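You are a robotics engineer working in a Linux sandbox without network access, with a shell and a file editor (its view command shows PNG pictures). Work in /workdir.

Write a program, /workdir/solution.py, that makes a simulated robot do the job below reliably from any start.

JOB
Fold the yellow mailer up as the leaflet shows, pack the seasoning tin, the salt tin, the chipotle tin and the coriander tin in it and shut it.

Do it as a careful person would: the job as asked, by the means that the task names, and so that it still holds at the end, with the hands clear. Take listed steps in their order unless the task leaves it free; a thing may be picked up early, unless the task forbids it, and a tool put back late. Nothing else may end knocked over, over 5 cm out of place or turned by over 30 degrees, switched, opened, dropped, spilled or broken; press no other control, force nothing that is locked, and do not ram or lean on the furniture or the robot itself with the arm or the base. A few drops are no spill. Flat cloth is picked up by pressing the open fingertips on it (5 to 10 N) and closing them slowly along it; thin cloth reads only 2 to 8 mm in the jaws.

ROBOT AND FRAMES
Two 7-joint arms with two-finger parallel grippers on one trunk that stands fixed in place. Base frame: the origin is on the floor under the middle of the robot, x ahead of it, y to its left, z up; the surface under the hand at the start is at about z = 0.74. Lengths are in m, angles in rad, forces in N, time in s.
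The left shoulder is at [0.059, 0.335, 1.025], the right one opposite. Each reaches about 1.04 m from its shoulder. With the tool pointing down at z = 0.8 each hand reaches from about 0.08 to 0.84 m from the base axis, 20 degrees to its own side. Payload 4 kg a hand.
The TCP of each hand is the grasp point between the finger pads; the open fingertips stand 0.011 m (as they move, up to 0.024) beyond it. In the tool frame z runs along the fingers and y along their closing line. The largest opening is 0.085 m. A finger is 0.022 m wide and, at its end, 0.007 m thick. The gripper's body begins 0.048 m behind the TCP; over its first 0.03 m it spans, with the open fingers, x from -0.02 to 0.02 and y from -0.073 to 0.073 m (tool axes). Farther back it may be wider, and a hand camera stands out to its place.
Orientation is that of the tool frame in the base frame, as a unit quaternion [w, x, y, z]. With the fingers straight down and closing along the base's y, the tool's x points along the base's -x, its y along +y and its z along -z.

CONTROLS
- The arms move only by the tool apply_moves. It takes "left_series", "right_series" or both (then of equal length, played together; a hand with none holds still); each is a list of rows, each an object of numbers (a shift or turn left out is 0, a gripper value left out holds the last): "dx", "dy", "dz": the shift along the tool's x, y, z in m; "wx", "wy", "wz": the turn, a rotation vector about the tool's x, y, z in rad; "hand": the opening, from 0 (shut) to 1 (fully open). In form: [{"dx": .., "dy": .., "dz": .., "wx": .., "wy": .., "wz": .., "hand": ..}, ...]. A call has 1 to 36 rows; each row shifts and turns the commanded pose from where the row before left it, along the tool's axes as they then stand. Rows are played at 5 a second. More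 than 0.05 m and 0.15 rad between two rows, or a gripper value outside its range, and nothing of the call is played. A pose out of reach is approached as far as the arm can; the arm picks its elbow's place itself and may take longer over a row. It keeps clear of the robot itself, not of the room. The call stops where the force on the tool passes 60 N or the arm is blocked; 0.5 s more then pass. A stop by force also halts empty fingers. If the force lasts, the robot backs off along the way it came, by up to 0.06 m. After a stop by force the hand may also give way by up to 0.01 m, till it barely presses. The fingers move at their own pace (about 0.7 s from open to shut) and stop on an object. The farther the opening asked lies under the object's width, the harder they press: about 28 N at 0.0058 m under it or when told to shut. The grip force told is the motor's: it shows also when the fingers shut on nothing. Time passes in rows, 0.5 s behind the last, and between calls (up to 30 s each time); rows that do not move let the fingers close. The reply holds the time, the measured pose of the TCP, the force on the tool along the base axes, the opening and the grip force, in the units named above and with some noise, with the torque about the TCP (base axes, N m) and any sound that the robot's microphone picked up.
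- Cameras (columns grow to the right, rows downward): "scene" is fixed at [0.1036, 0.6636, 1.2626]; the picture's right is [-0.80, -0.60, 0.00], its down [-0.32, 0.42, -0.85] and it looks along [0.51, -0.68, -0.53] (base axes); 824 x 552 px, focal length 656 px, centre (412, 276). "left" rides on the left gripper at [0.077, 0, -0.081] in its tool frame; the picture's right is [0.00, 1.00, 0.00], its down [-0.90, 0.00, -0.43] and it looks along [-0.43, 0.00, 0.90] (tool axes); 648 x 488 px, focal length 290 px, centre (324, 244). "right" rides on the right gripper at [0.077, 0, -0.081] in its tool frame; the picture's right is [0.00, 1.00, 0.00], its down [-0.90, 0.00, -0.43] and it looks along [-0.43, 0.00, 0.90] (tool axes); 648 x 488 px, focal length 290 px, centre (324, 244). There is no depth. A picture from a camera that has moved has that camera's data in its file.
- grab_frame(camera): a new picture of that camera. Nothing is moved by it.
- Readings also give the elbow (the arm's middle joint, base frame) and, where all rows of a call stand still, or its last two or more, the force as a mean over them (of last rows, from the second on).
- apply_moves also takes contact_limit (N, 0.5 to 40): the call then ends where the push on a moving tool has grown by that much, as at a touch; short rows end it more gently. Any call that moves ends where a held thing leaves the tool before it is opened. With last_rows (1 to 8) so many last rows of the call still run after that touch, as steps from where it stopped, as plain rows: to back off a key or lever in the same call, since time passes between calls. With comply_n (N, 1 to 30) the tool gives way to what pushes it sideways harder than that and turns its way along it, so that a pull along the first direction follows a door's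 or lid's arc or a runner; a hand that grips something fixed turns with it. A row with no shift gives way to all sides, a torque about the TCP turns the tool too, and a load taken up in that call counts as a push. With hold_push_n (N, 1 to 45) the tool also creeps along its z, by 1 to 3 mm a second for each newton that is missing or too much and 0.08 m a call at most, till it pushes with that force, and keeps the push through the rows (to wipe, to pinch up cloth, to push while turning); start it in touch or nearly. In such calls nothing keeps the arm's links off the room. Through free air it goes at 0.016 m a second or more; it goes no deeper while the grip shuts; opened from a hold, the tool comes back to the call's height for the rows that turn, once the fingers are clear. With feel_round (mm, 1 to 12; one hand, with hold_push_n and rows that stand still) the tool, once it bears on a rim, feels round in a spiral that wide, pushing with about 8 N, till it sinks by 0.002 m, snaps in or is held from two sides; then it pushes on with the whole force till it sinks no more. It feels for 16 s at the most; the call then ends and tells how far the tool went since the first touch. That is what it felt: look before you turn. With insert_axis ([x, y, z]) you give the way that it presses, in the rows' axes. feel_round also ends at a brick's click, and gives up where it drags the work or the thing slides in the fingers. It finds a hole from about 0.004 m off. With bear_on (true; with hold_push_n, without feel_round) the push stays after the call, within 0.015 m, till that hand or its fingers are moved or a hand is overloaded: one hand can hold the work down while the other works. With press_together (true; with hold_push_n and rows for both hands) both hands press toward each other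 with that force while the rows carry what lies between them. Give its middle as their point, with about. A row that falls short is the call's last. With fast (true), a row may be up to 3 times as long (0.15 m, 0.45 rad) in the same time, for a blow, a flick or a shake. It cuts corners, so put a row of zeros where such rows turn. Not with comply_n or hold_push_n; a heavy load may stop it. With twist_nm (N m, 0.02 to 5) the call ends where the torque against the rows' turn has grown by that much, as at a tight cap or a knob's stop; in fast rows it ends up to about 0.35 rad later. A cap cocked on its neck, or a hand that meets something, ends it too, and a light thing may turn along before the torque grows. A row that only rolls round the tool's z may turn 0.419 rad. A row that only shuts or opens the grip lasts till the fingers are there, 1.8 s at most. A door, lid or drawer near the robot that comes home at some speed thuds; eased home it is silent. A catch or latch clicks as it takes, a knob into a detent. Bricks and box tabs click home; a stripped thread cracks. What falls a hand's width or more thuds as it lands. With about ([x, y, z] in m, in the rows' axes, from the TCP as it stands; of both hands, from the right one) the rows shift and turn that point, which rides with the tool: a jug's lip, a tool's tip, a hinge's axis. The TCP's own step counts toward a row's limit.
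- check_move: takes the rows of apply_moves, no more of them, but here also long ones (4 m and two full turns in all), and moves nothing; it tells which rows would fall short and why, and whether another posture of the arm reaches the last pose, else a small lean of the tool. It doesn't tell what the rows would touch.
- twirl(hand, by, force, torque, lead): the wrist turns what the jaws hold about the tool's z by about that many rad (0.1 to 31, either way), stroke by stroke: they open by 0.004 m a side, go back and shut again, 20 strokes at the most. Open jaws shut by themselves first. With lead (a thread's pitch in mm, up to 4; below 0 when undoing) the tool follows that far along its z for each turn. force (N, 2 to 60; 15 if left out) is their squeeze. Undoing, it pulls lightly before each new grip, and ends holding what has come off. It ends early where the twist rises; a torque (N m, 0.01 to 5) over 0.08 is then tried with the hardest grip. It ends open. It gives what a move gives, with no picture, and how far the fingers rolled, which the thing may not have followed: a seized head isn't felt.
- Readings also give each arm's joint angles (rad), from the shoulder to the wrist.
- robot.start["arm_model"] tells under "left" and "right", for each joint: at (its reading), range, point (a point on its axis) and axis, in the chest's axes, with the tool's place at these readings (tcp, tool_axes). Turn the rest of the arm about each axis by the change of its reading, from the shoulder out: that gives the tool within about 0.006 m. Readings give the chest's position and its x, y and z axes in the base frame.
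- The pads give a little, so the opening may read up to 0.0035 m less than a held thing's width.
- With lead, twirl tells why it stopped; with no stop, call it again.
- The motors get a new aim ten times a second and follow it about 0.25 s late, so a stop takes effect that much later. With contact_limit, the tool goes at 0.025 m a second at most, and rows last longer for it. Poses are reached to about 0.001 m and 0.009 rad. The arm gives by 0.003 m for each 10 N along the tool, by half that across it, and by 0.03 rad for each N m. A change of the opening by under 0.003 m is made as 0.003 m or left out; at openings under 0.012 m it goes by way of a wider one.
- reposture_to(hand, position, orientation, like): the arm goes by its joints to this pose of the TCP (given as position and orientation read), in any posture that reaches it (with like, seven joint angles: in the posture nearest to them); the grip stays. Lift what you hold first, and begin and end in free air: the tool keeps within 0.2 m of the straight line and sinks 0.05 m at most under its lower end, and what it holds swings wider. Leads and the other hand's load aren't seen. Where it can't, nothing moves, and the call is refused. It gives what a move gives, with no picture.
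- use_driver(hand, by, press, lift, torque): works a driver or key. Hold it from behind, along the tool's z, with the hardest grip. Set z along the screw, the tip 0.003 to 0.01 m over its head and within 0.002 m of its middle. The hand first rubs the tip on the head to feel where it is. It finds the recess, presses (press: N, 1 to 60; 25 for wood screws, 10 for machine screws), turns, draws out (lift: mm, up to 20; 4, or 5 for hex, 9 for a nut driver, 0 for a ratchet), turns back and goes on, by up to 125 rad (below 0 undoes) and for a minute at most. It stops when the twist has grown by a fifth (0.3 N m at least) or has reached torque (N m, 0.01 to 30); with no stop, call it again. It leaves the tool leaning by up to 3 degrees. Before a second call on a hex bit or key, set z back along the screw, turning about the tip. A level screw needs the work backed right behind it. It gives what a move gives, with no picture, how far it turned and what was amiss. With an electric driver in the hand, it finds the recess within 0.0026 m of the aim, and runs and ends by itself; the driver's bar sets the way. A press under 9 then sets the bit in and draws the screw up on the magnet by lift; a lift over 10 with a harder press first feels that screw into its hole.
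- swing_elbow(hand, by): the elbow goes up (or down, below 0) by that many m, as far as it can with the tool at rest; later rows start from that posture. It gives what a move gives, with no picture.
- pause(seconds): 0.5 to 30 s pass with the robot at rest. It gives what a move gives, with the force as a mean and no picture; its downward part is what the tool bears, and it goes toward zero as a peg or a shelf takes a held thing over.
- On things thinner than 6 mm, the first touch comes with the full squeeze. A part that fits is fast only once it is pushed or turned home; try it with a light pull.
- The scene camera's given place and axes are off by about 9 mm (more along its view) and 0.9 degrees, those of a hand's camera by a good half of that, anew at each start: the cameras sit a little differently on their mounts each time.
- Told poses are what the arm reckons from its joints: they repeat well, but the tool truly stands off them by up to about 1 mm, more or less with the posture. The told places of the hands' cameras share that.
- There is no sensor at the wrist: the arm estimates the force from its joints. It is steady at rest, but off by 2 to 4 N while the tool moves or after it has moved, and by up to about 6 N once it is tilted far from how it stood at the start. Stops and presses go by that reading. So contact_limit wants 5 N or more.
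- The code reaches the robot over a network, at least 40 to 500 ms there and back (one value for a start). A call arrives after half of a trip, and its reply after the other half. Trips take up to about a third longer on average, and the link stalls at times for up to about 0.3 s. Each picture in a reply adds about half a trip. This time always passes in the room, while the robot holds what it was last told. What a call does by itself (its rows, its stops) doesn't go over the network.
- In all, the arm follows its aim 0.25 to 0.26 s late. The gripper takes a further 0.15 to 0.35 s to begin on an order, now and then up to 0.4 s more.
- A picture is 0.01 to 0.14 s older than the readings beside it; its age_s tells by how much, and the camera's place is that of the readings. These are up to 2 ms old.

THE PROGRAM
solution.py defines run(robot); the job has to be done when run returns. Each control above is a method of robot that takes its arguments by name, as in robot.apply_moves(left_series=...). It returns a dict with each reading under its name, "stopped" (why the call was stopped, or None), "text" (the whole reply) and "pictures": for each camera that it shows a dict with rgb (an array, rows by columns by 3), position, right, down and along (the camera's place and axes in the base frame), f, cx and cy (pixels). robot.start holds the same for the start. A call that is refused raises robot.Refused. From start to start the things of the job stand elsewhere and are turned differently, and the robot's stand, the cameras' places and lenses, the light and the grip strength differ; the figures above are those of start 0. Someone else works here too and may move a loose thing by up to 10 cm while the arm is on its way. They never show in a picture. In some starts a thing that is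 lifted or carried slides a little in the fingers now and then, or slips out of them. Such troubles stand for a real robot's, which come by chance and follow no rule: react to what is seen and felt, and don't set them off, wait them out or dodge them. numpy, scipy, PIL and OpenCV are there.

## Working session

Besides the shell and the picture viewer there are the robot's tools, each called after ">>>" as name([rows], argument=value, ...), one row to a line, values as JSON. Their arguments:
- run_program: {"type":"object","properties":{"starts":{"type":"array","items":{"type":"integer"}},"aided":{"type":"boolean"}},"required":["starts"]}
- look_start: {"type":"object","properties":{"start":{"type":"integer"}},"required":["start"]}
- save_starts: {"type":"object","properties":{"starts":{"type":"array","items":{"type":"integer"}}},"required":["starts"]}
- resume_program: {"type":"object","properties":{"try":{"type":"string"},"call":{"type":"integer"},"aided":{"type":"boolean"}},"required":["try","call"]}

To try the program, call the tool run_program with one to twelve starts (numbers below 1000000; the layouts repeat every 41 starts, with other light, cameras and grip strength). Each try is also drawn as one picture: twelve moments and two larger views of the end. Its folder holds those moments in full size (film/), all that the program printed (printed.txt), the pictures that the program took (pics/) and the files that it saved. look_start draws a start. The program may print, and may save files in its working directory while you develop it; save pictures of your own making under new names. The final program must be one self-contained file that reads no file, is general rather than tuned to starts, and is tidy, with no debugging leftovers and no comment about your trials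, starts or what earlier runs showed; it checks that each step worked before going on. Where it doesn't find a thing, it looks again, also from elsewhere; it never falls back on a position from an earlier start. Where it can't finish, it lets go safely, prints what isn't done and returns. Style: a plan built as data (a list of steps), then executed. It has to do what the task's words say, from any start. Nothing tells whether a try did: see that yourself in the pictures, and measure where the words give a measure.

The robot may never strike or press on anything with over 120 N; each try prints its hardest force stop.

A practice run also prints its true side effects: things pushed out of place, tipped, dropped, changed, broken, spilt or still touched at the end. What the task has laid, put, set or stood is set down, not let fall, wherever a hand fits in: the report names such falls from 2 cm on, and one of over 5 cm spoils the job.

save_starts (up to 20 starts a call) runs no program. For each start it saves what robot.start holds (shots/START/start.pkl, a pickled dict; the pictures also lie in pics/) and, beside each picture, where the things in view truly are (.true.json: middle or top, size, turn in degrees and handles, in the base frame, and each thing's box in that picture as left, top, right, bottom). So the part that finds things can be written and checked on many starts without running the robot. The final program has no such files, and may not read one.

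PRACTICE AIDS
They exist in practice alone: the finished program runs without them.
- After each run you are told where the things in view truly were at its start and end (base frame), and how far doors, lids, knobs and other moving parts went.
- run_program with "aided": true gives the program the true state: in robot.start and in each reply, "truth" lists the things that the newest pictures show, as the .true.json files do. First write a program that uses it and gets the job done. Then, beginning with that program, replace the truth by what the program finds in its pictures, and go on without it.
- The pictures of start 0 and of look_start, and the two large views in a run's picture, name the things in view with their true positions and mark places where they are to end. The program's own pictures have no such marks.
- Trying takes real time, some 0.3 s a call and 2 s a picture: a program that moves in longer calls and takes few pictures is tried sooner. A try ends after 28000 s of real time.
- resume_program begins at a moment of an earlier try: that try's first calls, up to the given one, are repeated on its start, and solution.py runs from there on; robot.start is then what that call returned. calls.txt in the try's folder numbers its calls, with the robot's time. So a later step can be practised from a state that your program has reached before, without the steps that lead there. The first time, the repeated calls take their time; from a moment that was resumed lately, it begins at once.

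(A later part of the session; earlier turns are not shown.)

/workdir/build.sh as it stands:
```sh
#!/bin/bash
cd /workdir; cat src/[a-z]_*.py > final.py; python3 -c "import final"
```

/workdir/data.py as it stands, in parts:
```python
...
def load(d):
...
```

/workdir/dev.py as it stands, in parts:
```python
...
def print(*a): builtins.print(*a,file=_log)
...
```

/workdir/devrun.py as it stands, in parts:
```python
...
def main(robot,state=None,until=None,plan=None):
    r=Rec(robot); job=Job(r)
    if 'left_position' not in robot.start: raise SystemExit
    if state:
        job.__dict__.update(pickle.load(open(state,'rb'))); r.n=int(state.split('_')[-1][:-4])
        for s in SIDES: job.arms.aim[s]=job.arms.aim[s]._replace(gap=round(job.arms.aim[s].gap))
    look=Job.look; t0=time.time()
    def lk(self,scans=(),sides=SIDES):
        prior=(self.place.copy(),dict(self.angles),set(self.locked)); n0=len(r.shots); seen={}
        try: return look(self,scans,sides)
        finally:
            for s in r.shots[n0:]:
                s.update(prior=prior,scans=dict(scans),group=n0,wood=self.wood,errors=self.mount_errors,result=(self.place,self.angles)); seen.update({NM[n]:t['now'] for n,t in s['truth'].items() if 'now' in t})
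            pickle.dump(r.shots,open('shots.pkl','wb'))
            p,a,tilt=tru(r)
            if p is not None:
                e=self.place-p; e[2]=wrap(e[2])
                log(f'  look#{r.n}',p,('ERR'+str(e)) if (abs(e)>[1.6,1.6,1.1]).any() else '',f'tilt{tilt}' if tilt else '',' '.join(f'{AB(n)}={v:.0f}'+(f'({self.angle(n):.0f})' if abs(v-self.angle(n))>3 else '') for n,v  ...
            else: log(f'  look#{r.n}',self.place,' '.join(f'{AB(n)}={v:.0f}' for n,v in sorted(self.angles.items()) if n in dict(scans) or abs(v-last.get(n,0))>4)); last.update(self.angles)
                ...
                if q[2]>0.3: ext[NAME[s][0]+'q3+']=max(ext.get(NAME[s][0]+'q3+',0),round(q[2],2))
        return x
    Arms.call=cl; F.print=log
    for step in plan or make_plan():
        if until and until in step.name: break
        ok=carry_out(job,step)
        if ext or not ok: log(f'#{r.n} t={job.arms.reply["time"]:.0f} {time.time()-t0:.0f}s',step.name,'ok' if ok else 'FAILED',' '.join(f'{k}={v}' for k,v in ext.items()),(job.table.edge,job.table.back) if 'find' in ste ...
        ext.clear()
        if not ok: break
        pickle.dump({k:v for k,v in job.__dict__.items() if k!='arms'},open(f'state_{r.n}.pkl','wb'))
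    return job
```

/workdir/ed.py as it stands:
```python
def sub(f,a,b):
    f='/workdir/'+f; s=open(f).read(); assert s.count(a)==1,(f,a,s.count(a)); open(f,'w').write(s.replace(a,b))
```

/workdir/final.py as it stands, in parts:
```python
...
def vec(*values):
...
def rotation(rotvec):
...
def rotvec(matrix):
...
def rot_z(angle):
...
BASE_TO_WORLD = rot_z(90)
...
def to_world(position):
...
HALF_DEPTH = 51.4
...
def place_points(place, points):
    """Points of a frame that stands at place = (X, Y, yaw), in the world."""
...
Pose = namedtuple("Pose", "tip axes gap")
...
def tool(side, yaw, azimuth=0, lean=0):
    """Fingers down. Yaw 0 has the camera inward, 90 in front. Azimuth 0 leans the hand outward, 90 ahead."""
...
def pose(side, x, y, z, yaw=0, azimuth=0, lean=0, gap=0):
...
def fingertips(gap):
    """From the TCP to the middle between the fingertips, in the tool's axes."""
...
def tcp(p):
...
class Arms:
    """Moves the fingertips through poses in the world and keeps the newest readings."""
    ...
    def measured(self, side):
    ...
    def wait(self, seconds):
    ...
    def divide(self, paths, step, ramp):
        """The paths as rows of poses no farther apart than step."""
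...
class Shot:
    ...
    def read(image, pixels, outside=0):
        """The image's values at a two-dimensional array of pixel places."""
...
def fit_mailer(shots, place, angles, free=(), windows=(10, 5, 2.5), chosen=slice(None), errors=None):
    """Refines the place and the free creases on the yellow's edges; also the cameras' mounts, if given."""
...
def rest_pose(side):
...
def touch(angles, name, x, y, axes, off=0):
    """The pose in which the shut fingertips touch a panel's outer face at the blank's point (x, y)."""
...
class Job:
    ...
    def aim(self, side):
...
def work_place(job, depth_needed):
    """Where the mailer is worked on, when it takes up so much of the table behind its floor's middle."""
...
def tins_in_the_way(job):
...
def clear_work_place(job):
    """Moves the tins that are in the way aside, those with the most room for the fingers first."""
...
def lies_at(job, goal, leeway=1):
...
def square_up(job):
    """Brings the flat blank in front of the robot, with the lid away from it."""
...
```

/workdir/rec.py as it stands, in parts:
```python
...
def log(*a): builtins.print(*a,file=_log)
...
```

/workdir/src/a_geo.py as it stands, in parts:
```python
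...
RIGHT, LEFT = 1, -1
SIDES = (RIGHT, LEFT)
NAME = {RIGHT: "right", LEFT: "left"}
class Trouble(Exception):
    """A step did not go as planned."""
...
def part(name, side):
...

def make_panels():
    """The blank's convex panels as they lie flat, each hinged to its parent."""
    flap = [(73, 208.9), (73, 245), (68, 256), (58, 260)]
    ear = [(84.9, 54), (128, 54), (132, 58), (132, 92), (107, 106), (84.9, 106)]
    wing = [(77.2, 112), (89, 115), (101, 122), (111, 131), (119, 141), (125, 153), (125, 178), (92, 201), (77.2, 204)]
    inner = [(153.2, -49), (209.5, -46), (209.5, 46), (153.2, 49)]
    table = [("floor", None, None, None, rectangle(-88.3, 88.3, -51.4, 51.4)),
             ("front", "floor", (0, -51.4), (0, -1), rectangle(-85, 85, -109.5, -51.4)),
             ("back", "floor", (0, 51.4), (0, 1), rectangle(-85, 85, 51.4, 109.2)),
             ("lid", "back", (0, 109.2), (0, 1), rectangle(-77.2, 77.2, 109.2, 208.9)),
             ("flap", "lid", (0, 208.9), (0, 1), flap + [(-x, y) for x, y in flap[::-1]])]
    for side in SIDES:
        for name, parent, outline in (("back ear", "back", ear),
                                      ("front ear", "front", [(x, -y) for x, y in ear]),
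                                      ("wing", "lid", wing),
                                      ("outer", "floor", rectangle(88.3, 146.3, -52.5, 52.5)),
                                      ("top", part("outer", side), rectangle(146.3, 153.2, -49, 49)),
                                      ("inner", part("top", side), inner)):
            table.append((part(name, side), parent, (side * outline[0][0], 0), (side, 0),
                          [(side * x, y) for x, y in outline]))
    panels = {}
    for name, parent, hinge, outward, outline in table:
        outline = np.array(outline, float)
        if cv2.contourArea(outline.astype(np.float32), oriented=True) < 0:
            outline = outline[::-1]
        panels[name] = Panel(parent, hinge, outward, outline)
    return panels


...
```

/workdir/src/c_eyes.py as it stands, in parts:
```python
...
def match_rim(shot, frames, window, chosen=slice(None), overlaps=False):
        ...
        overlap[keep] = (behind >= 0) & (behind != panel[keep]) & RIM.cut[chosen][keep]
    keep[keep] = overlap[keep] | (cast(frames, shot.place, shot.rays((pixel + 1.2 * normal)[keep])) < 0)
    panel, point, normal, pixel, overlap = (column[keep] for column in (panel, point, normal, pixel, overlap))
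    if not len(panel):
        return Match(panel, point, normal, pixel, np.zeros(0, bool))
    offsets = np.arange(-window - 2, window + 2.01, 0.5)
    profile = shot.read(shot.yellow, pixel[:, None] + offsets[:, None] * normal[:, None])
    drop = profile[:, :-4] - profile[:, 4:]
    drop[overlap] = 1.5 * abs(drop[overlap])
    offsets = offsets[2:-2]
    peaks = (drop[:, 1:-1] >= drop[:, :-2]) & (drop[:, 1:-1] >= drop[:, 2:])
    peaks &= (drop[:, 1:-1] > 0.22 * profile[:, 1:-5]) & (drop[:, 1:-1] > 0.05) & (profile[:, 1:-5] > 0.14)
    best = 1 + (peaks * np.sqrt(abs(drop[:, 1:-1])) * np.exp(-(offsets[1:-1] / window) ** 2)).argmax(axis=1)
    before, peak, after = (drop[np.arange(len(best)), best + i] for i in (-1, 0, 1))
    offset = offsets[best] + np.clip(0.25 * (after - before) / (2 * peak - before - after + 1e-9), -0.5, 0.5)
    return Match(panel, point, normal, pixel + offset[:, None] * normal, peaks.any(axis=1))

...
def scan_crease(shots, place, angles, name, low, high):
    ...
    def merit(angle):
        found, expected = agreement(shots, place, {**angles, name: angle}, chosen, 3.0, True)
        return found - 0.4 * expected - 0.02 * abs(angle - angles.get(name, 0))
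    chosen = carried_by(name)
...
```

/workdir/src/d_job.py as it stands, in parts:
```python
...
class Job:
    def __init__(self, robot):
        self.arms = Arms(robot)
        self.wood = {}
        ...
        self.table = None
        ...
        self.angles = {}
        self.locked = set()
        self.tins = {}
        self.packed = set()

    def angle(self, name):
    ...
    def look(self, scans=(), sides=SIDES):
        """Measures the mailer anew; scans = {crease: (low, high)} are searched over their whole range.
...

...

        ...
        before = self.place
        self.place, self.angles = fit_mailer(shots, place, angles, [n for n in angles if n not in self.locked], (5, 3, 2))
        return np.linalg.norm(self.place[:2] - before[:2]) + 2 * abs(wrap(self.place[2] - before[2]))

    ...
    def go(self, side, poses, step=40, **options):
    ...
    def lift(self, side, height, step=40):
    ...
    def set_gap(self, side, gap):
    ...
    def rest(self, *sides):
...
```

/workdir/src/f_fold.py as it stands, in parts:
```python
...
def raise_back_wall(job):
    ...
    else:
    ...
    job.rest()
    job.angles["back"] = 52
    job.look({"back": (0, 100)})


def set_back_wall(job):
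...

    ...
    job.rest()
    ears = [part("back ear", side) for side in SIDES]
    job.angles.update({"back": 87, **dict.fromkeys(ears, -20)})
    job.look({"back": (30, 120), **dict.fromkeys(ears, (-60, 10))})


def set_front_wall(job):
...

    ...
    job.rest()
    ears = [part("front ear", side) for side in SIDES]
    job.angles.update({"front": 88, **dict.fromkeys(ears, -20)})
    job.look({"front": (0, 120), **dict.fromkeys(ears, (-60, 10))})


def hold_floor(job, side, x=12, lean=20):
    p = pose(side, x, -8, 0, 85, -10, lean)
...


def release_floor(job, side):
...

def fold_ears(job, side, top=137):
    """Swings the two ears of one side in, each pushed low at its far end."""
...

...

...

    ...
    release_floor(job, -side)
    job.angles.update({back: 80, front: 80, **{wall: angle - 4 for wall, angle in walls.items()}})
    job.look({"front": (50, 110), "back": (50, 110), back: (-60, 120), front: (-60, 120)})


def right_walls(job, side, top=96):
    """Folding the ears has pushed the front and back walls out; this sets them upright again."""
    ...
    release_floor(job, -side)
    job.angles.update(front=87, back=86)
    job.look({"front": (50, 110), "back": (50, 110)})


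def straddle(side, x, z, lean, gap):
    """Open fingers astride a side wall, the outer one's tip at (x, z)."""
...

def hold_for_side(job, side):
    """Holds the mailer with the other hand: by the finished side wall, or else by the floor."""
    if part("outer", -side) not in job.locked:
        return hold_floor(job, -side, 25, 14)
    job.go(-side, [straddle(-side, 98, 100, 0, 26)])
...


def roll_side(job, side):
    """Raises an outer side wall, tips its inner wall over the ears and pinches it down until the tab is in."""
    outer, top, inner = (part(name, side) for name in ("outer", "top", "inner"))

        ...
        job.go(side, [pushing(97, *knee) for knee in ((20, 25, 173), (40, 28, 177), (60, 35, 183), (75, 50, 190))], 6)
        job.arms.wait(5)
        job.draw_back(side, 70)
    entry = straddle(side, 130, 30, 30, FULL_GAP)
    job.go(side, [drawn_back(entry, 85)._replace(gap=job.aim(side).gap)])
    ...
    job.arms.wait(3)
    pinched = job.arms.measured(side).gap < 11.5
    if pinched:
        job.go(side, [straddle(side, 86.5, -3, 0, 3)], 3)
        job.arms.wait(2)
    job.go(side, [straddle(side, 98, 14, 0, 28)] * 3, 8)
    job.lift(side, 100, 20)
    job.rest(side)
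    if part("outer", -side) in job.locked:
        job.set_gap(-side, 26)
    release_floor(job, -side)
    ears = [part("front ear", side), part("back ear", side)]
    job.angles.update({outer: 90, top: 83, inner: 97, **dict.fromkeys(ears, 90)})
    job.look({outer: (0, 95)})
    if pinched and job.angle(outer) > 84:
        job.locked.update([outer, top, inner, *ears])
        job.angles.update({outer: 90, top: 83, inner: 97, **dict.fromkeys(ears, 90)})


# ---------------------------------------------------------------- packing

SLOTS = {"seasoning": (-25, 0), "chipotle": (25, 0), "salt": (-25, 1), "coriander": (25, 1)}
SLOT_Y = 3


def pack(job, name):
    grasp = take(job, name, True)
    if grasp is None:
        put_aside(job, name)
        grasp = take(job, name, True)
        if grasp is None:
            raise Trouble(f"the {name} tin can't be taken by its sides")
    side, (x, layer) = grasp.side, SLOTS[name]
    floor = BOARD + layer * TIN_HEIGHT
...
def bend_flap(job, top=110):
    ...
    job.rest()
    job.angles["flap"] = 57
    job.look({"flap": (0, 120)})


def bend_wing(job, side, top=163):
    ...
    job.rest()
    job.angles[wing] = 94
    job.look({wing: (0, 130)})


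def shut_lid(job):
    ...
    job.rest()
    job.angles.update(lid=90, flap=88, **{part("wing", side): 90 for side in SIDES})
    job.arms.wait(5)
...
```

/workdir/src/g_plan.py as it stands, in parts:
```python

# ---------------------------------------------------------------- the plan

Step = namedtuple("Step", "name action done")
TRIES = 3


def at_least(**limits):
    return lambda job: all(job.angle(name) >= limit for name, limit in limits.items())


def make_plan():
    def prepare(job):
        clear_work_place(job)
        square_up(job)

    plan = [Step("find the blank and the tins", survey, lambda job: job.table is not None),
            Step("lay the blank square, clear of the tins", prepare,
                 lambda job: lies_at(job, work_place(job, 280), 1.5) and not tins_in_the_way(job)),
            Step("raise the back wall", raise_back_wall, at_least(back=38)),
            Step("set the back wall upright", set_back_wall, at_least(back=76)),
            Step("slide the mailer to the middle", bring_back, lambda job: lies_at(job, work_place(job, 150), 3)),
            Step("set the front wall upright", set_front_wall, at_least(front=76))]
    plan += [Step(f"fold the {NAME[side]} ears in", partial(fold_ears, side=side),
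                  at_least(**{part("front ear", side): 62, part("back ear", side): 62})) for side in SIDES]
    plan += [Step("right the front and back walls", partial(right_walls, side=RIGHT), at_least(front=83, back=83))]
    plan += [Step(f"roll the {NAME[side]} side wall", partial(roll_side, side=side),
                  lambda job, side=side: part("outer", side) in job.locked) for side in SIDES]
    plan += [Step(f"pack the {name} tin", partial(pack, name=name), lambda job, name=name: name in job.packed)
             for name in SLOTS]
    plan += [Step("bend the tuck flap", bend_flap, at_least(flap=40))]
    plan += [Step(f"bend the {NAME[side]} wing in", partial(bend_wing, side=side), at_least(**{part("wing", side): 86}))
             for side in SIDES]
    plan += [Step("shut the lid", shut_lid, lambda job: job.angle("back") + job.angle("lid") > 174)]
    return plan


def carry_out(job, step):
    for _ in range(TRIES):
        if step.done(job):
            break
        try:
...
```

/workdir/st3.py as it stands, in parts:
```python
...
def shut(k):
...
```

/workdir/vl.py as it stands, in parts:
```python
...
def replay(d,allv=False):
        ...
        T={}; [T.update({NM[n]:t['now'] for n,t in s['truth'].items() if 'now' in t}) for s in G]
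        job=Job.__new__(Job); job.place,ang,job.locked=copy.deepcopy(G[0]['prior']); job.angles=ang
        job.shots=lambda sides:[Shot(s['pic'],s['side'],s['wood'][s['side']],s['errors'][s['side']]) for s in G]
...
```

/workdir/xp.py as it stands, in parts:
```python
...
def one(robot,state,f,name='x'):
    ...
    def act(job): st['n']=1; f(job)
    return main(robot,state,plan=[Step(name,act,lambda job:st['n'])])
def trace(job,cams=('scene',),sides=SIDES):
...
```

View /workdir/pics/m.png

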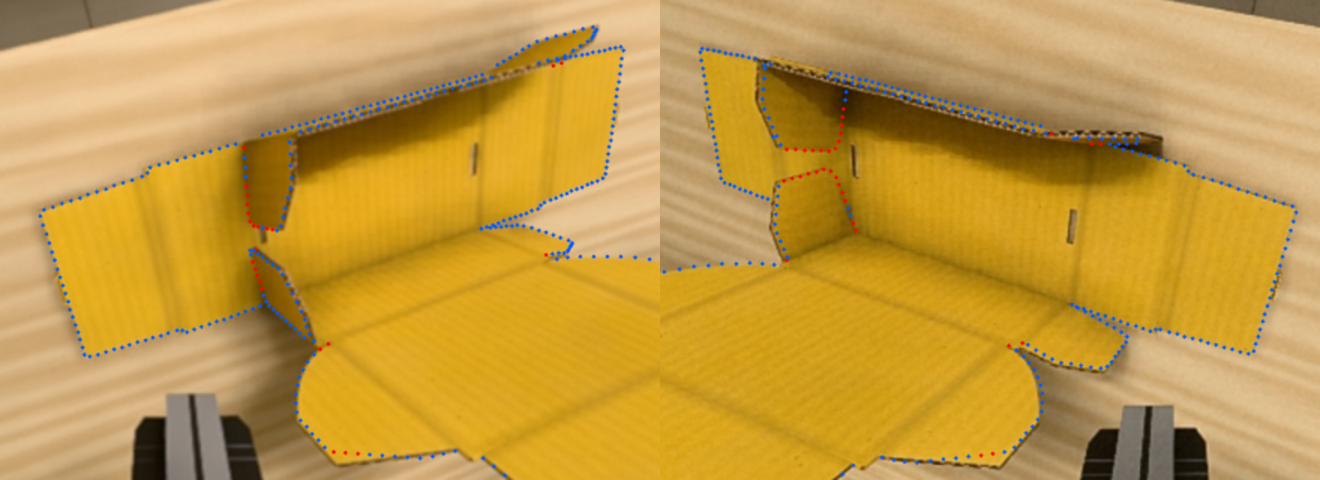

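```bash
cd /workdir && sed -i 's/return found - 0.4 \* expected - 0.02/return found - 0.3 * expected - 0.04/; s/drop\[overlap\] = 1.5 \* abs/drop[overlap] = 2 * abs/' src/c_eyes.py && ./build.sh && python3 vl.py runs/053_start4 runs/058_start0 runs/058_start8;  python3 vl.py -a runs/058_start0 runs/058_start8 | cut -c1-1500
```

```text
runs/053_start4 (43) 268:RI=9(19)  291:RI=12(21)  320:RI=96(76)  347:RI=94(103)  362:LI=-0(6)
runs/058_start0 (42) 108:[-2.1  0.2 -0.1]
runs/058_start8 (54) 
runs/058_start0 (42) 108:[-2.1  0.2 -0.1]  156:LBE=79(74)  174:LBE=79(72)  178:LBE=79(71)  186:LBE=79(71)  197:LBE=79(73)  307:LT=82(49)
runs/058_start8 (54) 212:RBE=78(71)  231:RBE=78(68),LFE=82(0)  245:LFE=82(88)  263:LFE=82(88),LBE=79(74)  267:LFE=82(88),LBE=79(86)  275:LFE=82(88),LBE=79(86)  286:LBE=79(73)  326:RT=72(83),RI=107(97)  328:RT=72(83),RI=107(97)  333:RT=73(83),RI=108(97)  341:RT=73(83),RI=107(97)  351:RT=73(83),RI=106(97)  353:RT=73(83),RI=106(97)  358:RT=74(83),RI=107(97)  366:RT=74(83),RI=107(97)  395:LT=74(84),RT=75(83),LI=105(97),LBE=89(77),RI=104(97)  440:LT=74(83),RT=75(83),LI=105(97),RI=104(97)  489:LT=74(83),RT=75(83),LI=105(97),RI=104(97)  538:LT=74(83),RT=75(83),LI=105(97),RI=104(97)
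```

```bash
cd /workdir && python3 - <<'EOF'
import sys,re; sys.path.insert(0,'/workdir')
from ed import sub
F='src/f_fold.py'
sub('src/d_job.py','''        self.place, self.angles = fit_mailer(shots, place, angles, [n for n in angles if n not in self.locked], (5, 3, 2))
''','''        free = [name for name in angles if name in scans or name in ("front", "back")]
        self.place, self.angles = fit_mailer(shots, place, angles, free, (5, 3, 2))
''')
sub('src/d_job.py','''        self.locked = set()
''','''        self.rolled = set()
        self.latched = set()
''')
sub(F,'''    job.angles["back"] = 52
    job.look({"back": (0, 100)})
''','''    job.angles["back"] = 52
''')
sub(F,'''    ears = [part("back ear", side) for side in SIDES]
    job.angles.update({"back": 87, **dict.fromkeys(ears, -20)})
    job.look({"back": (30, 120), **dict.fromkeys(ears, (-60, 10))})''','''    job.angles.update({"back": 87, **dict.fromkeys(both("back ear"), -20)})''')
sub(F,'''    ears = [part("front ear", side) for side in SIDES]
    job.angles.update({"front": 88, **dict.fromkeys(ears, -20)})
    job.look({"front": (0, 120), **dict.fromkeys(ears, (-60, 10))})''','''    job.angles.update({"front": 88, **dict.fromkeys(both("front ear"), -20)})''')
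sub('src/a_geo.py','''def make_panels():''','''def both(name):
    return [part(name, side) for side in SIDES]


def make_panels():''')
sub(F,'def hold_floor(job, side, x=12, lean=20):','def hold_floor(job, side, x=12, lean=17):')
sub(F,'def fold_ears(job, side, top=137):','def fold_ears(job, side, top=148):')
sub(F,'''    job.angles.update({back: 80, front: 80, **{wall: angle - 4 for wall, angle in walls.items()}})
    job.look({"front": (50, 110), "back": (50, 110), back: (-60, 120), front: (-60, 120)})
''','''    job.angles.update({back: 87, front: 87, **{wall: angle - 4 for wall, angle in walls.items()}})
''')
sub(F,'''    job.angles.update(front=87, back=86)
    job.look({"front": (50, 110), "back": (50, 110)})
''','''    job.angles.update(front=87, back=86)
''')
sub(F,'''    if part("outer", -side) not in job.locked:
        return hold_floor''','''    if -side not in job.rolled:
        return hold_floor''')
sub(F,'''def roll_side(job, side):
    """Raises an outer side wall, tips its inner wall over the ears and pinches it down until the tab is in."""
''','''def release_after_side(job, side):
    job.rest(side)
    if -side in job.rolled:
        job.set_gap(-side, 26)
    release_floor(job, -side)


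def rolled_angles(side):
    return {part(name, side): angle for name, angle in (
        ("outer", 90), ("top", 83), ("inner", 97), ("front ear", 90), ("back ear", 90))}


def roll_side(job, side):
    """Raises an outer side wall, tips its inner wall over the ears and pinches it down until the tab is in."""
''')
s=open(F).read(); a=s.index('    pinched = job.arms.measured(side).gap < 11.5'); b=s.index('# ---------------------------------------------------------------- packing')
s=s[:a]+'''    pinched = job.arms.measured(side).gap < 11.5
    job.go(side, [straddle(side, 98, 14, 0, 28)] * 3, 8)
    job.lift(side, 100, 20)
    release_after_side(job, side)
    job.angles.update(rolled_angles(side))
    job.look({outer: (0, 95)})
    if pinched and job.angle(outer) > 84:
        job.rolled.add(side)
        job.angles.update(rolled_angles(side))
        if job.arms.clicks > clicks:
            job.latched.add(side)


def press_tab_home(job, side):
    """Presses on a rolled side wall's top until its tab clicks, with the front and back walls righted first."""
    clicks = job.arms.clicks
    if min(job.angle("front"), job.angle("back")) < 86:
        right_walls(job, side)
    on_top = lambda height: pose(side, 84, -4, 61 + height, 85, 0, 6)
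    job.go(side, [on_top(60)])
    if job.look(sides=[-side]) > 25:
        raise Trouble("the mailer has been moved")
    job.go(side, [on_top(8)], 20)
    job.go(side, [on_top(-14)], 4)
    job.arms.wait(3)
    job.lift(side, 70, 20)
    job.rest(side)
    if job.arms.clicks > clicks:
        job.latched.add(side)


'''+s[b:]
open(F,'w').write(s)
sub(F,'''    hold_for_side(job, side)
    if job.angle(outer) < 35:''','''    clicks = job.arms.clicks
    hold_for_side(job, side)
    if job.angle(outer) < 35:''')
sub(F,'''    job.angles["flap"] = 57
    job.look({"flap": (0, 120)})
''','''    job.angles["flap"] = 57
''')
sub(F,'''    job.angles[wing] = 94
    job.look({wing: (0, 130)})
''','''    job.angles[wing] = 94
''')
sub(F,'''    job.arms.wait(5)
    job.look({"lid": (0, 95)})
''','''    job.arms.wait(5)
''')
sub(F,'**{part("wing", side): 90 for side in SIDES})','**dict.fromkeys(both("wing"), 90))')
open('src/g_plan.py','w').write('''

# ---------------------------------------------------------------- the plan

Step = namedtuple("Step", "name action creases done essential", defaults=[True])
TRIES = 4


def at_least(limit, *creases):
    return lambda job: all(job.angle(name) >= limit for name in creases)


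def prepare(job):
    clear_work_place(job)
    square_up(job)


def make_plan():
    """Each step: what it does, the creases to measure afterwards with their ranges, and when it is done."""
    walls = {"front": (50, 110), "back": (50, 110)}
    plan = [Step("find the blank and the tins", survey, {}, lambda job: job.table is not None),
            Step("lay the blank square, clear of the tins", prepare, {},
                 lambda job: lies_at(job, work_place(job, 280), 1.5) and not tins_in_the_way(job)),
            Step("raise the back wall", raise_back_wall, {"back": (0, 100)}, at_least(38, "back")),
            Step("set the back wall upright", set_back_wall,
                 {"back": (30, 120), **dict.fromkeys(both("back ear"), (-60, 10))}, at_least(76, "back")),
            Step("slide the mailer to the middle", bring_back, {}, lambda job: lies_at(job, work_place(job, 150), 3)),
            Step("set the front wall upright", set_front_wall,
                 {"front": (0, 120), **dict.fromkeys(both("front ear"), (-60, 10))}, at_least(76, "front"))]
    for side in SIDES:
        ears = [part("front ear", side), part("back ear", side)]
        plan.append(Step(f"fold the {NAME[side]} ears in", partial(fold_ears, side=side),
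                         {**walls, **dict.fromkeys(ears, (-60, 120))}, at_least(62, *ears)))
    plan.append(Step("right the front and back walls", partial(right_walls, side=RIGHT), walls, at_least(85, *walls)))
    for side in SIDES:
        plan.append(Step(f"roll the {NAME[side]} side wall", partial(roll_side, side=side),
                         {part("outer", side): (0, 95)}, lambda job, side=side: side in job.rolled))
    for side in SIDES:
        plan.append(Step(f"press the {NAME[side]} tab home", partial(press_tab_home, side=side), walls,
                         lambda job, side=side: side in job.latched, essential=False))
    for name in SLOTS:
        plan.append(Step(f"pack the {name} tin", partial(pack, name=name), {}, lambda job, name=name: name in job.packed))
    plan.append(Step("bend the tuck flap", bend_flap, {"flap": (0, 120)}, at_least(40, "flap")))
    for side in SIDES:
        wing = part("wing", side)
        plan.append(Step(f"bend the {wing} in", partial(bend_wing, side=side), {wing: (0, 130)}, at_least(86, wing)))
    plan.append(Step("shut the lid", shut_lid, {"lid": (0, 95)}, lambda job: job.angle("back") + job.angle("lid") > 174))
    return plan


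def attempt(name, action, *arguments):
    try:
        action(*arguments)
    except Trouble as trouble:
        print(f"{name}: {trouble}")
        return False
    return True


def carry_out(job, step):
    for _ in range(TRIES):
        if step.done(job):
            break
        if not attempt(step.name, step.action, job):
            if not any(attempt("get clear", job.get_clear) for _ in range(3)):
                return False
        if job.place is not None:
            attempt("look at the mailer", job.look, step.creases)
    return step.done(job)


def run(robot):
    job, plan = Job(robot), make_plan()
    undone = []
    for index, step in enumerate(plan):
        if not carry_out(job, step):
            undone += plan[index:] if step.essential else [step]
            if step.essential:
                break
    print("Not done: " + "; ".join(step.name for step in undone) if undone else "The mailer is folded, packed and shut.")
''')
sub('devrun.py','set(self.locked))','set())')
sub('devrun.py','        if not ok: break\n','        if not ok and step.essential: break\n')
sub('devrun.py',"job.__dict__.update(pickle.load(open(state,'rb')));","job.__dict__.update(pickle.load(open(state,'rb')));\n        if 'locked' in job.__dict__: job.rolled={s for s in SIDES if part('outer',s) in job.locked}\n       ")
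sub('xp.py',"Step(name,act,lambda","Step(name,act,{},lambda")
EOF
./build.sh; sed -n 14,20p devrun.py; cat > solution.py <<'EOF'
import sys; sys.path.insert(0,'/workdir')
from devrun import *
def run(robot): main(robot,'/workdir/runs/058_start8/state_191.pkl',plan=make_plan()[6:])
EOF
cat > L <<'EOF'
#!/bin/bash
# L [run prefix] : compact logs ; L -v = all looks
cd /workdir; v=0; [ "$1" = -v ] && v=1 && shift
p=${1:-$(ls runs | sort | tail -1 | cut -d_ -f1)}
for d in runs/${p}*; do echo "== $d"; if [ $v = 1 ]; then cat $d/log.txt; else awk '!(/look#/ && !/=|ERR|tilt/)' $d/log.txt | grep -v 'as much as was asked\|held thing left'; fi | sed 's/; the commanded.*//; s/np.float64//g; s/\. / /g; s/\.\]/]/g; s/  */ /g' | cut -c1-170; done
EOF
```

```text
    if 'left_position' not in robot.start: raise SystemExit
    if state:
        job.__dict__.update(pickle.load(open(state,'rb')));
        if 'locked' in job.__dict__: job.rolled={s for s in SIDES if part('outer',s) in job.locked}
        r.n=int(state.split('_')[-1][:-4])
        for s in SIDES: job.arms.aim[s]=job.arms.aim[s]._replace(gap=round(job.arms.aim[s].gap))
    look=Job.look; t0=time.time()
```

>>> resume_program(try="runs/058_start8", call=191, aided=true)

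```text
start 8: the program ran to its end; ended at 940 s after 320 calls; force stops 0; side effects: none; picture: runs/060_start8/film.png
truly, at the start (base frame, m): yellow mailer middle [0.535, -0.083, 0.741], turned 116.0 degrees; seasoning tin middle [0.814, 0.284, 0.749], turned 123.0 degrees; yellow mailer inside top [0.531, -0.085, 0.743], turned 116.0 degrees; salt tin middle [0.531, 0.213, 0.749], turned 97.0 degrees; chipotle tin middle [0.494, -0.323, 0.749], turned -141.0 degrees; coriander tin middle [0.668, -0.367, 0.749], turned -134.0 degrees; yellow mailer right front ear middle [0.558, 0.048, 0.741], turned to -0.0 degrees (shut 90.0, open 0.0); yellow mailer right inner wall middle [0.454, 0.079, 0.741], turned to 0.0 degrees (shut 90.0, open 0.0); yellow mailer right wall top middle [0.468, 0.051, 0.741], turned to -0.0 degrees (shut 90.0, open 0.0); yellow mailer left back ear middle [0.512, -0.214, 0.741], turned to 0.0 degrees (shut 90.0, open 0.0); yellow mailer right outer wall middle [0.482, 0.022, 0.741], turned to -0.0 degrees (shut 90.0, open 0.0); yellow mailer left lid wing middle [0.435, -0.242, 0.741], turned to 0.0 degrees (shut 90.0, open 0.0); yellow mailer left inner wall middle [0.616, -0.245, 0.741], turned to -0.0 degrees (shut 90.0, open 0.0); yellow mailer left wall top middle [0.602, -0.217, 0.741], turned to -0.0 degrees (shut 90.0, open 0.0); yellow mailer left outer wall middle [0.587, -0.188, 0.741], turned to -0.0 degrees (shut 90.0, open 0.0); yellow mailer front wall middle [0.607, -0.047, 0.741], turned to 0.0 degrees (shut 90.0, open 0.0)
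truly, at the end (base frame, m): yellow mailer left wall top middle [0.514, 0.091, 0.8], turned to 79.2 degrees (shut 90.0, open 0.0); yellow mailer right wall top middle [0.511, -0.08, 0.799], turned to 93.9 degrees (shut 90.0, open 0.0); yellow mailer right outer wall middle [0.511, -0.083, 0.771], turned to 89.5 degrees (shut 90.0, open 0.0); yellow mailer left outer wall middle [0.514, 0.094, 0.771], turned to 89.6 degrees (shut 90.0, open 0.0); yellow mailer left inner wall middle [0.514, 0.087, 0.773], turned to 100.0 degrees (shut 90.0, open 0.0); yellow mailer right inner wall middle [0.511, -0.076, 0.771], turned to 85.4 degrees (shut 90.0, open 0.0); yellow mailer right lid wing middle [0.512, -0.067, 0.777], turned to 102.2 degrees (shut 90.0, open 0.0); yellow mailer left lid wing middle [0.514, 0.078, 0.777], turned to 102.2 degrees (shut 90.0, open 0.0); yellow mailer lid middle [0.512, 0.006, 0.797], turned to 91.3 degrees (shut 90.0, open 0.0); yellow mailer front wall middle [0.46, 0.006, 0.77], turned to 88.5 degrees (shut 90.0, open 0.0); yellow mailer tuck flap middle [0.463, 0.006, 0.769], turned to 88.2 degrees (shut 90.0, open 0.0); yellow mailer back wall middle [0.563, 0.005, 0.771], turned to 91.3 degrees (shut 90.0, open 0.0)
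truly, parts that move: yellow mailer right front ear turns from 90 (shut) to 0 (open) degrees: -0 at the start, -30.9 to 149.9 on the way, 89.4 at the end; yellow mailer right inner wall turns from 90 (shut) to 0 (open) degrees: 0 at the start, 0 to 109.9 on the way, 85.4 at the end; yellow mailer right wall top turns from 90 (shut) to 0 (open) degrees: -0 at the start, -1 to 98.7 on the way, 93.9 at the end; yellow mailer left back ear turns from 90 (shut) to 0 (open) degrees: 0 at the start, -30.4 to 145.9 on the way, 89.5 at the end; yellow mailer right outer wall turns from 90 (shut) to 0 (open) degrees: -0 at the start, -0.1 to 90.5 on the way, 89.5 at the end; yellow mailer left lid wing turns from 90 (shut) to 0 (open) degrees: 0 at the start, 0 to 172 on the way, 102.2 at the end; yellow mailer left inner wall turns from 90 (shut) to 0 (open) degrees: -0 at the start, -0 to 109.9 on the way, 100 at the end; yellow mailer left wall top turns from 90 (shut) to 0 (open) degrees: -0 at the start, -0.8 to 99.2 on the way, 79.2 at the end
```

```bash
cd /workdir && ./L
```

```text
== runs/060_start8
 look#193 [-13 507 -1] ba=86 fr=88 LBE=-13 LFE=-14 RFE=-14
 look#210 [-12 507 -1] RBE=85 RFE=88
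#210 t=393 77s fold the right ears in ok Fr=5 Fl=37 
 look#212 [-12 507 -1] ba=81 fr=82
 look#229 [-12 507 -1] LBE=86 LFE=88
#229 t=448 156s fold the left ears in ok Fr=33 Fl=3 
#247 t=486 206s right the front and back walls ok Fr=8 Fl=37 
 look#249 [-12 507 -1] ba=87 fr=88
 look#261 [-12 508 -1] RI=11
 look#287 [-12 508 -1] RI=101(97) RO=90 RT=78(83)
 look#289 [-12 508 -1] RI=101(97) RO=90 RT=78(83)
#289 t=556 313s roll the right side wall ok Fr=10 Fl=38 
 look#291 [-12 508 -1] RBE=89 RI=101(97) RT=78(83)
 look#296 [-11 508 -1] RI=102(97) RT=78(83)
 look#304 [-10 509 -1] ERR[5.2 5.8 2.5] LI=10 RI=102(97) RT=78(83)
 *** #313 heard: click
 look#334 [ -6 510 -1] LI=102(97) LO=90 LT=78(83) RT=80(83)
 look#336 [ -6 510 -1] LI=102(97) LO=90 LT=78(83) RT=80(83)
#336 t=633 434s roll the left side wall ok Fr=11 Fl=11 
 look#338 [ -6 510 -1] RT=80(83)
 look#345 [ -6 509 -1] ERR[-0.3 1.7 0.4] LI=101(97) LT=78(83) RT=92(83)
 look#347 [ -6 509 -1] ERR[0.9 2 0.3] RI=87(97) RT=92(83)
 look#354 [ -5 509 -1] LI=101(97) LT=79(83) RT=92(83)
 look#356 [ -5 509 -1] RI=87(97) RT=92(83)
 look#363 [ -5 508 -1] LI=100(97) LT=79(83) RT=94(83)
 look#365 [ -5 508 -1] ERR[1 1.8 0.1] RI=85(97) RT=94(83)
 look#372 [ -4 508 -1] LI=100(97) LT=79(83) RT=94(83)
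#372 t=687 493s press the right tab home FAILED Fr=26 Fl=2 
 look#382 [ -4 508 -1] LI=100(97) LT=79(83) RT=94(83)
 tin#389 seasoning [-29.2 512 -1 ] true [-30 510 179] 0.752 0
 look#392 [ -4 508 -1] LI=100(97) LT=79(83) RT=94(83)
#392 t=710 517s pack the seasoning tin ok Fr=2 Fl=2 
 look#402 [ -4 508 -1] LT=79(83) RI=85(97) RT=94(83)
 tin#409 chipotle [ 20.4 513.4 -1 ] true [ 21 515 -1] 0.752 0
 look#412 [ -4 508 -1] LI=100(97) LT=79(83) RI=85(97) RT=94(83)
#412 t=736 542s pack the chipotle tin ok Fr=3 Fl=2 
 look#422 [ -4 508 -1] ERR[-1.7 1.4 0.2] LI=100(97) LT=79(83) RT=94(83)
 tin#429 salt [-30.6 513.9 -1 ] true [-31 513 -1] 0.77 0
 look#432 [ -4 508 -1] LI=100(97) LT=79(83) RI=85(97) RT=94(83)
#432 t=769 568s pack the salt tin ok Fr=1 Fl=2 
 look#442 [ -4 508 -1] LT=79(83) RI=85(97) RT=94(83)
 tin#449 coriander [ 19.3 512.1 -1 ] true [ 20 513 -1] 0.77 0
 look#452 [ -4 508 -1] LI=100(97) LT=79(83) RT=94(83)
#452 t=796 589s pack the coriander tin ok Fr=3 Fl=2 
 look#454 [ -4 508 -1] LI=100(97) LT=79(83) RT=94(83)
 look#465 [ -5 512 -1] fl=52 LI=100(97) LT=79(83) RT=94(83)
#465 t=825 626s bend the tuck flap ok Fr=7 Fl=3 
 look#467 [ -5 512 -1] LT=79(83) RT=94(83)
 look#477 [ -5 512 -1] LI=100(97) LT=79(83) RT=94(83) RW=102(96)
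#477 t=854 663s bend the right wing in ok Fr=5 Fl=13 
 look#479 [ -5 512 -1] LI=100(97) LT=79(83) RT=94(83) RW=102(96)
 look#489 [ -5 511 -1] LI=100(97) LT=79(83) LW=102(108) RT=94(83) RW=102(96)
#489 t=885 705s bend the left wing in ok Fr=14 Fl=4 
 look#491 [ -5 511 -1] LI=100(97) LT=79(83) LW=102(108) RT=94(83) RW=102(96)
 look#511 [ -6 512 -1] LT=79(83) LW=102(90) RI=85(97) RT=94(83) RW=102(90)
#511 t=939 774s shut the lid ok Fr=10 Fl=2 
```

```bash
cd /workdir
sed -i 's/job.place,ang,job.locked=/job.place,ang,_=/' vl.py; python3 vm.py runs/060_start8 304; ls runs/060_start8/film; python3 -c "
from PIL import Image
a=Image.open('/workdir/pics/m.png'); b=Image.open('/workdir/runs/060_start8/film.png'); print(b.size); b=b.crop((0,int(b.size[1]*.55),b.size[0],b.size[1])); b.thumbnail((1400,700)); W=Image.new('RGB',(max(a.size[0],b.size[0]),a.size[1]+b.size[1])); W.paste(a,(0,0)); W.paste(b,(0,a.size[1])); W.save('/workdir/pics/m.png')"
```

```text
[ -4.824728   514.78837987   1.50643664] {'back': 86, 'right back ear': 90, 'left back ear': 90, 'front': 89, 'right front ear': 90, 'left front ear': 90, 'right inner': 97, 'right outer': 88, 'right top': 83, 'left inner': 97, 'left outer': 90, 'left top': 83}
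true {'right top': 78, 'right inner': 102, 'right outer': 90, 'right front ear': 90, 'right back ear': 90, 'left inner': 10, 'right wing': -1, 'front': 88, 'back': 86, 'left top': -1}
00_0s.png
01_38s.png
02_78s.png
03_113s.png
04_160s.png
05_232s.png
06_294s.png
07_410s.png
08_578s.png
09_714s.png
10_840s.png
11_940s.png
(1280, 1000)
```

View /workdir/pics/m.png

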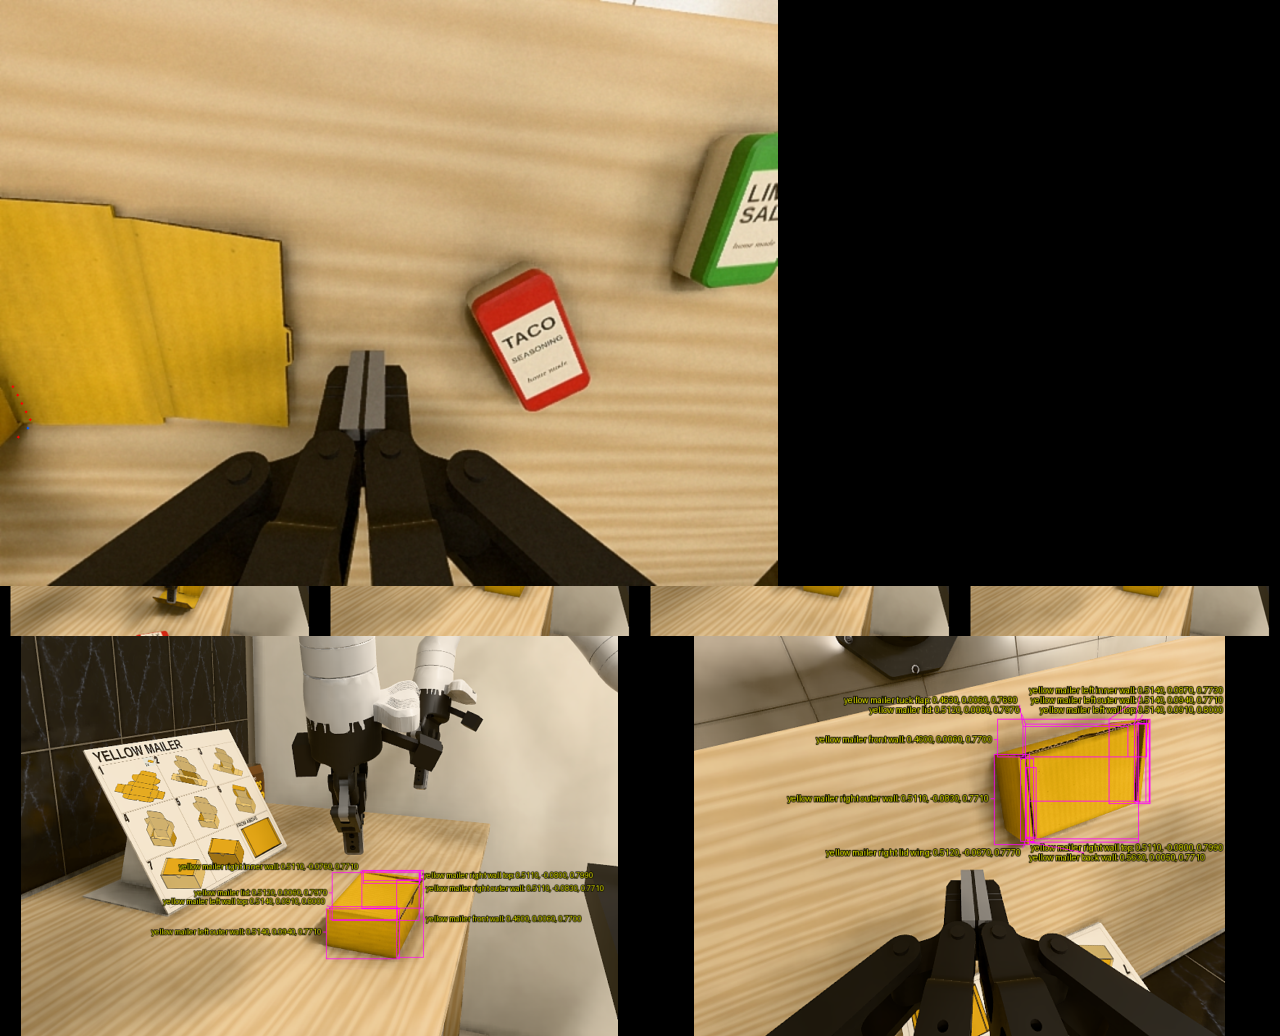

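```bash
cd /workdir && f() { sed 's/\. / /g; s/\.\]/]/g; s/  */ /g; s/\[ /[/g; s/ F \[[^]]*\]//g'; }; head -7 runs/058_start1/joints.txt | f | cut -c1-175; echo; awk '$1>=93 && $1<=116' runs/058_start0/joints.txt | f | sed 's/ l tip.*//' | awk 'NR%2==1'; echo;  awk '$1>=135 && $1<=172' runs/058_start0/joints.txt | f | sed 's/ r tip.* l tip/ l/' | awk 'NR%2==1'
```

```text
1 app r tip [443 443 340] q [0.4 0.3 1 1.5 -0.2 1.5 -2.6] el [288 171 689] l tip [-10 376 340] q [0.7 0.3 -0.1 1.3 0 1.5 2.3] el [-243 165 683]
2 rep r tip [220 400 330] q [-0.4 0.2 -0.8 1.6 0.1 1.4 2.5] el [365 123 700] l tip [-9 376 340] q [0.7 0.3 -0.1 1.3 0 1.5 2.3] el [-243 166 683]
3 rep r tip [220 400 330] q [-0.4 0.2 -0.8 1.6 0.1 1.4 2.5] el [365 123 700] l tip [-220 399 330] q [-0.4 0.2 -0.9 1.6 0.1 1.5 2.5] el [-365 122 700]
4 app r tip [220 330 320] q [-0.5 -0 -0.8 1.8 -0 1.4 2.6] el [326 37 705] l tip [-219 330 319] q [-0.5 -0 -0.8 1.8 -0 1.4 2.6] el [-327 39 705]
7 app r tip [340 521 320] q [-0.4 0.4 -0.7 1.3 0.3 1.5 2.4] el [407 215 668] l tip [-341 520 319] q [-0.4 0.4 -0.7 1.3 0.3 1.5 2.4] el [-409 215 668]
10 app r tip [260 450 300] q [-0.2 0.2 -0.5 1.5 0.1 1.4 1.3] el [357 158 693] l tip [-260 450 300] q [-0.2 0.3 -0.5 1.5 0.1 1.4 1.3] el [-357 158 693]
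13 app r tip [220 500 280] q [0.1 0.4 -0.3 1.4 0.1 1.4 0 ] el [326 212 677] l tip [-221 500 280] q [0.1 0.4 -0.3 1.4 0.1 1.4 0 ] el [-327 212 677]

93 app r tip [188 444 188] q [-0.7 0.6 -1.2 1.8 0.4 1 2.3] el [493 239 629]
96 app r tip [188 443 189] q [-0.7 0.6 -1.2 1.8 0.4 1 2.3] el [493 239 629]
98 app r tip [51 324 110] q [0.8 0.4 0 1.9 -0.1 0.8 -2.2] el [209 195 664]
101 app r tip [-85 335 7] q [0.9 0.8 -0 1.6 -0.1 0.8 -2.4] el [91 249 574]
103 app r tip [-86 344 -0] q [0.9 0.8 -0 1.6 -0.1 0.8 -2.4] el [87 258 566]
105 app r tip [-85 365 42] q [0.9 0.8 -0 1.5 -0.1 0.9 -2.4] el [102 258 578]
109 app r tip [-72 333 6] q [1.6 0.8 0.6 2.2 0 -0.1 -1.3] el [28 48 578]
112 app r tip [-74 381 39] q [1.5 0.7 0.5 2.1 0.1 0 -1.2] el [55 88 602]
114 app r tip [188 450 190] q [-0.4 0.4 -0.7 1.8 -0 0.9 2.7] el [406 211 670]

136 app l [-211 432 189] q [-0.8 0.6 -1.3 1.9 0.4 1 2.3] el [-519 220 625]
139 app l [-211 432 190] q [-0.8 0.6 -1.3 1.9 0.4 1 2.3] el [-519 220 625]
141 app l [-74 479 25] q [-0.5 1.2 -0.8 2.3 0.4 -0.5 2.5] el [-532 394 441]
144 app l [-181 481 64] q [-1 1.5 -1.3 1.9 0.7 0.7 2.7] el [-690 275 328]
146 app l [-74 440 20] q [0.3 0.7 0 2 2.2 -0.5 0.4] el [-246 310 613]
149 app l [-142 416 84] q [0.4 0.4 0.1 2.2 2.3 -0.4 0.4] el [-271 210 673]
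151 app l [-209 431 190] q [0.4 0.3 0.4 1.9 2.6 -1 0.1] el [-292 171 689]
155 app l [-36 449 101] q [0.7 0.5 0.3 1.9 2.6 -0.7 -0.2] el [-188 221 647]
158 app l [-38 451 2] q [0.6 0.7 0.1 1.9 2.4 -0.4 0 ] el [-176 292 600]
160 app l [-37 451 2] q [0.6 0.7 0.1 1.9 2.4 -0.4 0 ] el [-176 293 600]
163 app l [-37 451 2] q [0.6 0.7 0.1 1.9 2.4 -0.4 0 ] el [-176 293 600]
166 app l [-37 452 2] q [0.6 0.7 0.1 1.9 2.4 -0.4 0 ] el [-176 293 600]
168 app l [-37 452 2] q [0.6 0.7 0.1 1.9 2.4 -0.4 0 ] el [-176 293 600]
170 app l [-211 431 189] q [0.4 0.3 0.4 1.9 2.6 -1 0.1] el [-296 170 689]
```

```bash
cd /workdir && cat > ik.py <<'EOF'
import pickle,numpy as np
from final import *
AM=pickle.load(open('/workdir/shots/0/start.pkl','rb'))['arm_model']
def J_(side):
    m=AM[NAME[side]]; js=m['joints'] if 'joints' in m else m
    return m,js
def fk(side,q):
    m,js=J_(side); R=np.eye(3); t=np.zeros(3); P=[];A=[]
    for j,v in zip(js,q):
        p=R@vec(*j['point'])+t; a=R@vec(*j['axis']); P.append(p); A.append(a)
        T=rotation(a*(v-j['at'])); R=T@R; t=T@(t-p)+p
    c=vec(0,0,1.0246); W=lambda p:to_world(p+c)
    ax=np.array(m['tool_axes']).T
    return W(R@vec(*m['tcp'])+t),BASE_TO_WORLD@R@ax,np.array([W(p) for p in P]),np.array(A)@BASE_TO_WORLD.T
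def step(side,q,p,w=np.ones(7),lam=.02):
    for _ in range(8):
        x,R,P,A=fk(side,q); e=np.r_[(tcp(p)-x)/1000,.3*rotvec(p.axes@R.T)]
        J=np.vstack([np.cross(A,(x-P)/1000).T,.3*A.T])*w
        q=q+w*(J.T@np.linalg.solve(J@J.T+lam**2*np.eye(6),e))
    return q
def follow(side,q,poses,place,**k):
    x,R,_,_=fk(side,q); a=Arms.__new__(Arms); a.aim={side:Pose(x+R@fingertips(0),R,0)}; out=[]
    for p in poses:
        p=Pose(place_points(place,p.tip),rot_z(place[2])@p.axes,p.gap)
        for row in a.divide({side:[p]},20,False): q=step(side,q,row[side],**k)
        a.aim[side]=p; out.append((q.copy(),fk(side,q)[2][3]))
    return out
if __name__=='__main__':
    np.set_printoptions(precision=1,suppress=True,linewidth=200)
    print(str(AM['right'])[:400])
    q=np.array([-0.7,0.6,-1.2,1.8,0.4,1,2.3]); print(fk(1,q)[0],fk(1,q)[2][3])
    def pushing(angle, lean=30, radius=45): return touch({"front": angle}, "front", -64, -HALF_DEPTH - radius, tool(RIGHT, -90, -70, lean))
    path=[rest_pose(1),pose(RIGHT,140,-125,150,-90),pose(RIGHT,60,-135,110,-180,90,5),pose(RIGHT,-76,-123,7,-180,90,5),pose(RIGHT,-76,-95,42,-180,90,5),pushing(25,0,85),pushing(10,30,75),pushing(90),pushing(150),pushing(70),pose(RIGHT,150,-120,130,-90,0,10),rest_pose(1)]
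    for q,e in follow(1,q,path,vec(-10,462,2)): print(q,e.round())
EOF
python3 ik.py
```

```text
{'at': [-0.24051, 0.57212, -0.87441, 1.48946, 0.44698, 1.28875, 2.46144], 'range': [[-3.05433, 3.05433], [-2.19911, 2.19911], [-3.05433, 3.05433], [0.03491, 2.53073], [-3.05433, 3.05433], [-2.04204, 2.04204], [-3.05433, 3.05433]], 'point': [[0.06, -0.33, -0.1284], [0.0587, -0.3352, 0.0], [0.1678, -0.3685, 0.1769], [0.2754, -0.3907, 0.3564], [0.4281, -0.2599, 0.3012], [0.5071, -0.1957, 0.2718], [0.Traceback (most recent call last):
  File "/workdir/ik.py", line 31, in <module>
    q=np.array([-0.7,0.6,-1.2,1.8,0.4,1,2.3]); print(fk(1,q)[0],fk(1,q)[2][3])
                                                     ~~^^^^^
  File "/workdir/ik.py", line 10, in fk
    p=R@vec(*j['point'])+t; a=R@vec(*j['axis']); P.append(p); A.append(a)
             ~^^^^^^^^^
TypeError: string indices must be integers, not 'str'
```

```bash
cd /workdir && python3 - <<'EOF'
import sys; sys.path.insert(0,'/workdir')
from ed import sub
sub('ik.py',"js=m['joints'] if 'joints' in m else m","js=[dict(at=a,point=p,axis=x) for a,p,x in zip(m['at'],m['point'],m['axis'])]")
sub('ik.py',"    print(str(AM['right'])[:400])\n","    print(AM['right']['tool_axes'],fk(1,np.array(AM['right']['at']))[:2])\n")
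EOF
python3 ik.py
```

```text
[[-1.0, 0.0002, -0.0004], [0.0002, 1.0, 0.0005], [0.0004, 0.0005, -1.0]] (array([195.5, 507.1, 246.9]), array([[-0., -1., -0.],
       [-1.,  0.,  0.],
       [-0.,  0., -1.]]))
[219.9 461.  217.4] [487.1 231.9 635.2]
[-0.7  0.6 -1.2  1.8  0.4  1.   2.3] [497. 244. 624.]
[ 0.3  0.3 -0.4  2.   0.1  0.9 -0.7] [301. 172. 689.]
[ 0.7  0.5 -0.   1.9 -0.1  0.9 -2.2] [212. 200. 663.]
[ 0.9  0.8 -0.   1.6 -0.1  0.8 -2.4] [ 91. 249. 575.]
[ 0.9  0.8 -0.   1.5 -0.1  0.9 -2.4] [105. 253. 583.]
[ 0.7  0.8 -0.4  1.7  0.4  0.8 -1.3] [142. 277. 592.]
[ 1.7  0.8  0.7  2.2  0.8 -0.1 -2.1] [ 19.  20. 565.]
[ 1.4  0.7  0.5  2.1  0.9  0.1 -2. ] [ 67. 109. 610.]
[ 1.3  0.8  0.4  2.   1.   0.  -1.9] [ 55. 152. 590.]
[ 1.5  0.7  0.5  2.1  0.9  0.  -2. ] [ 56.  88. 603.]
[-0.3  0.4 -0.9  2.1  0.3  0.7 -0.7] [383. 210. 674.]
[-0.7  1.1 -1.8  1.8  0.9  1.3  1.8] [582. 329. 488.]
```

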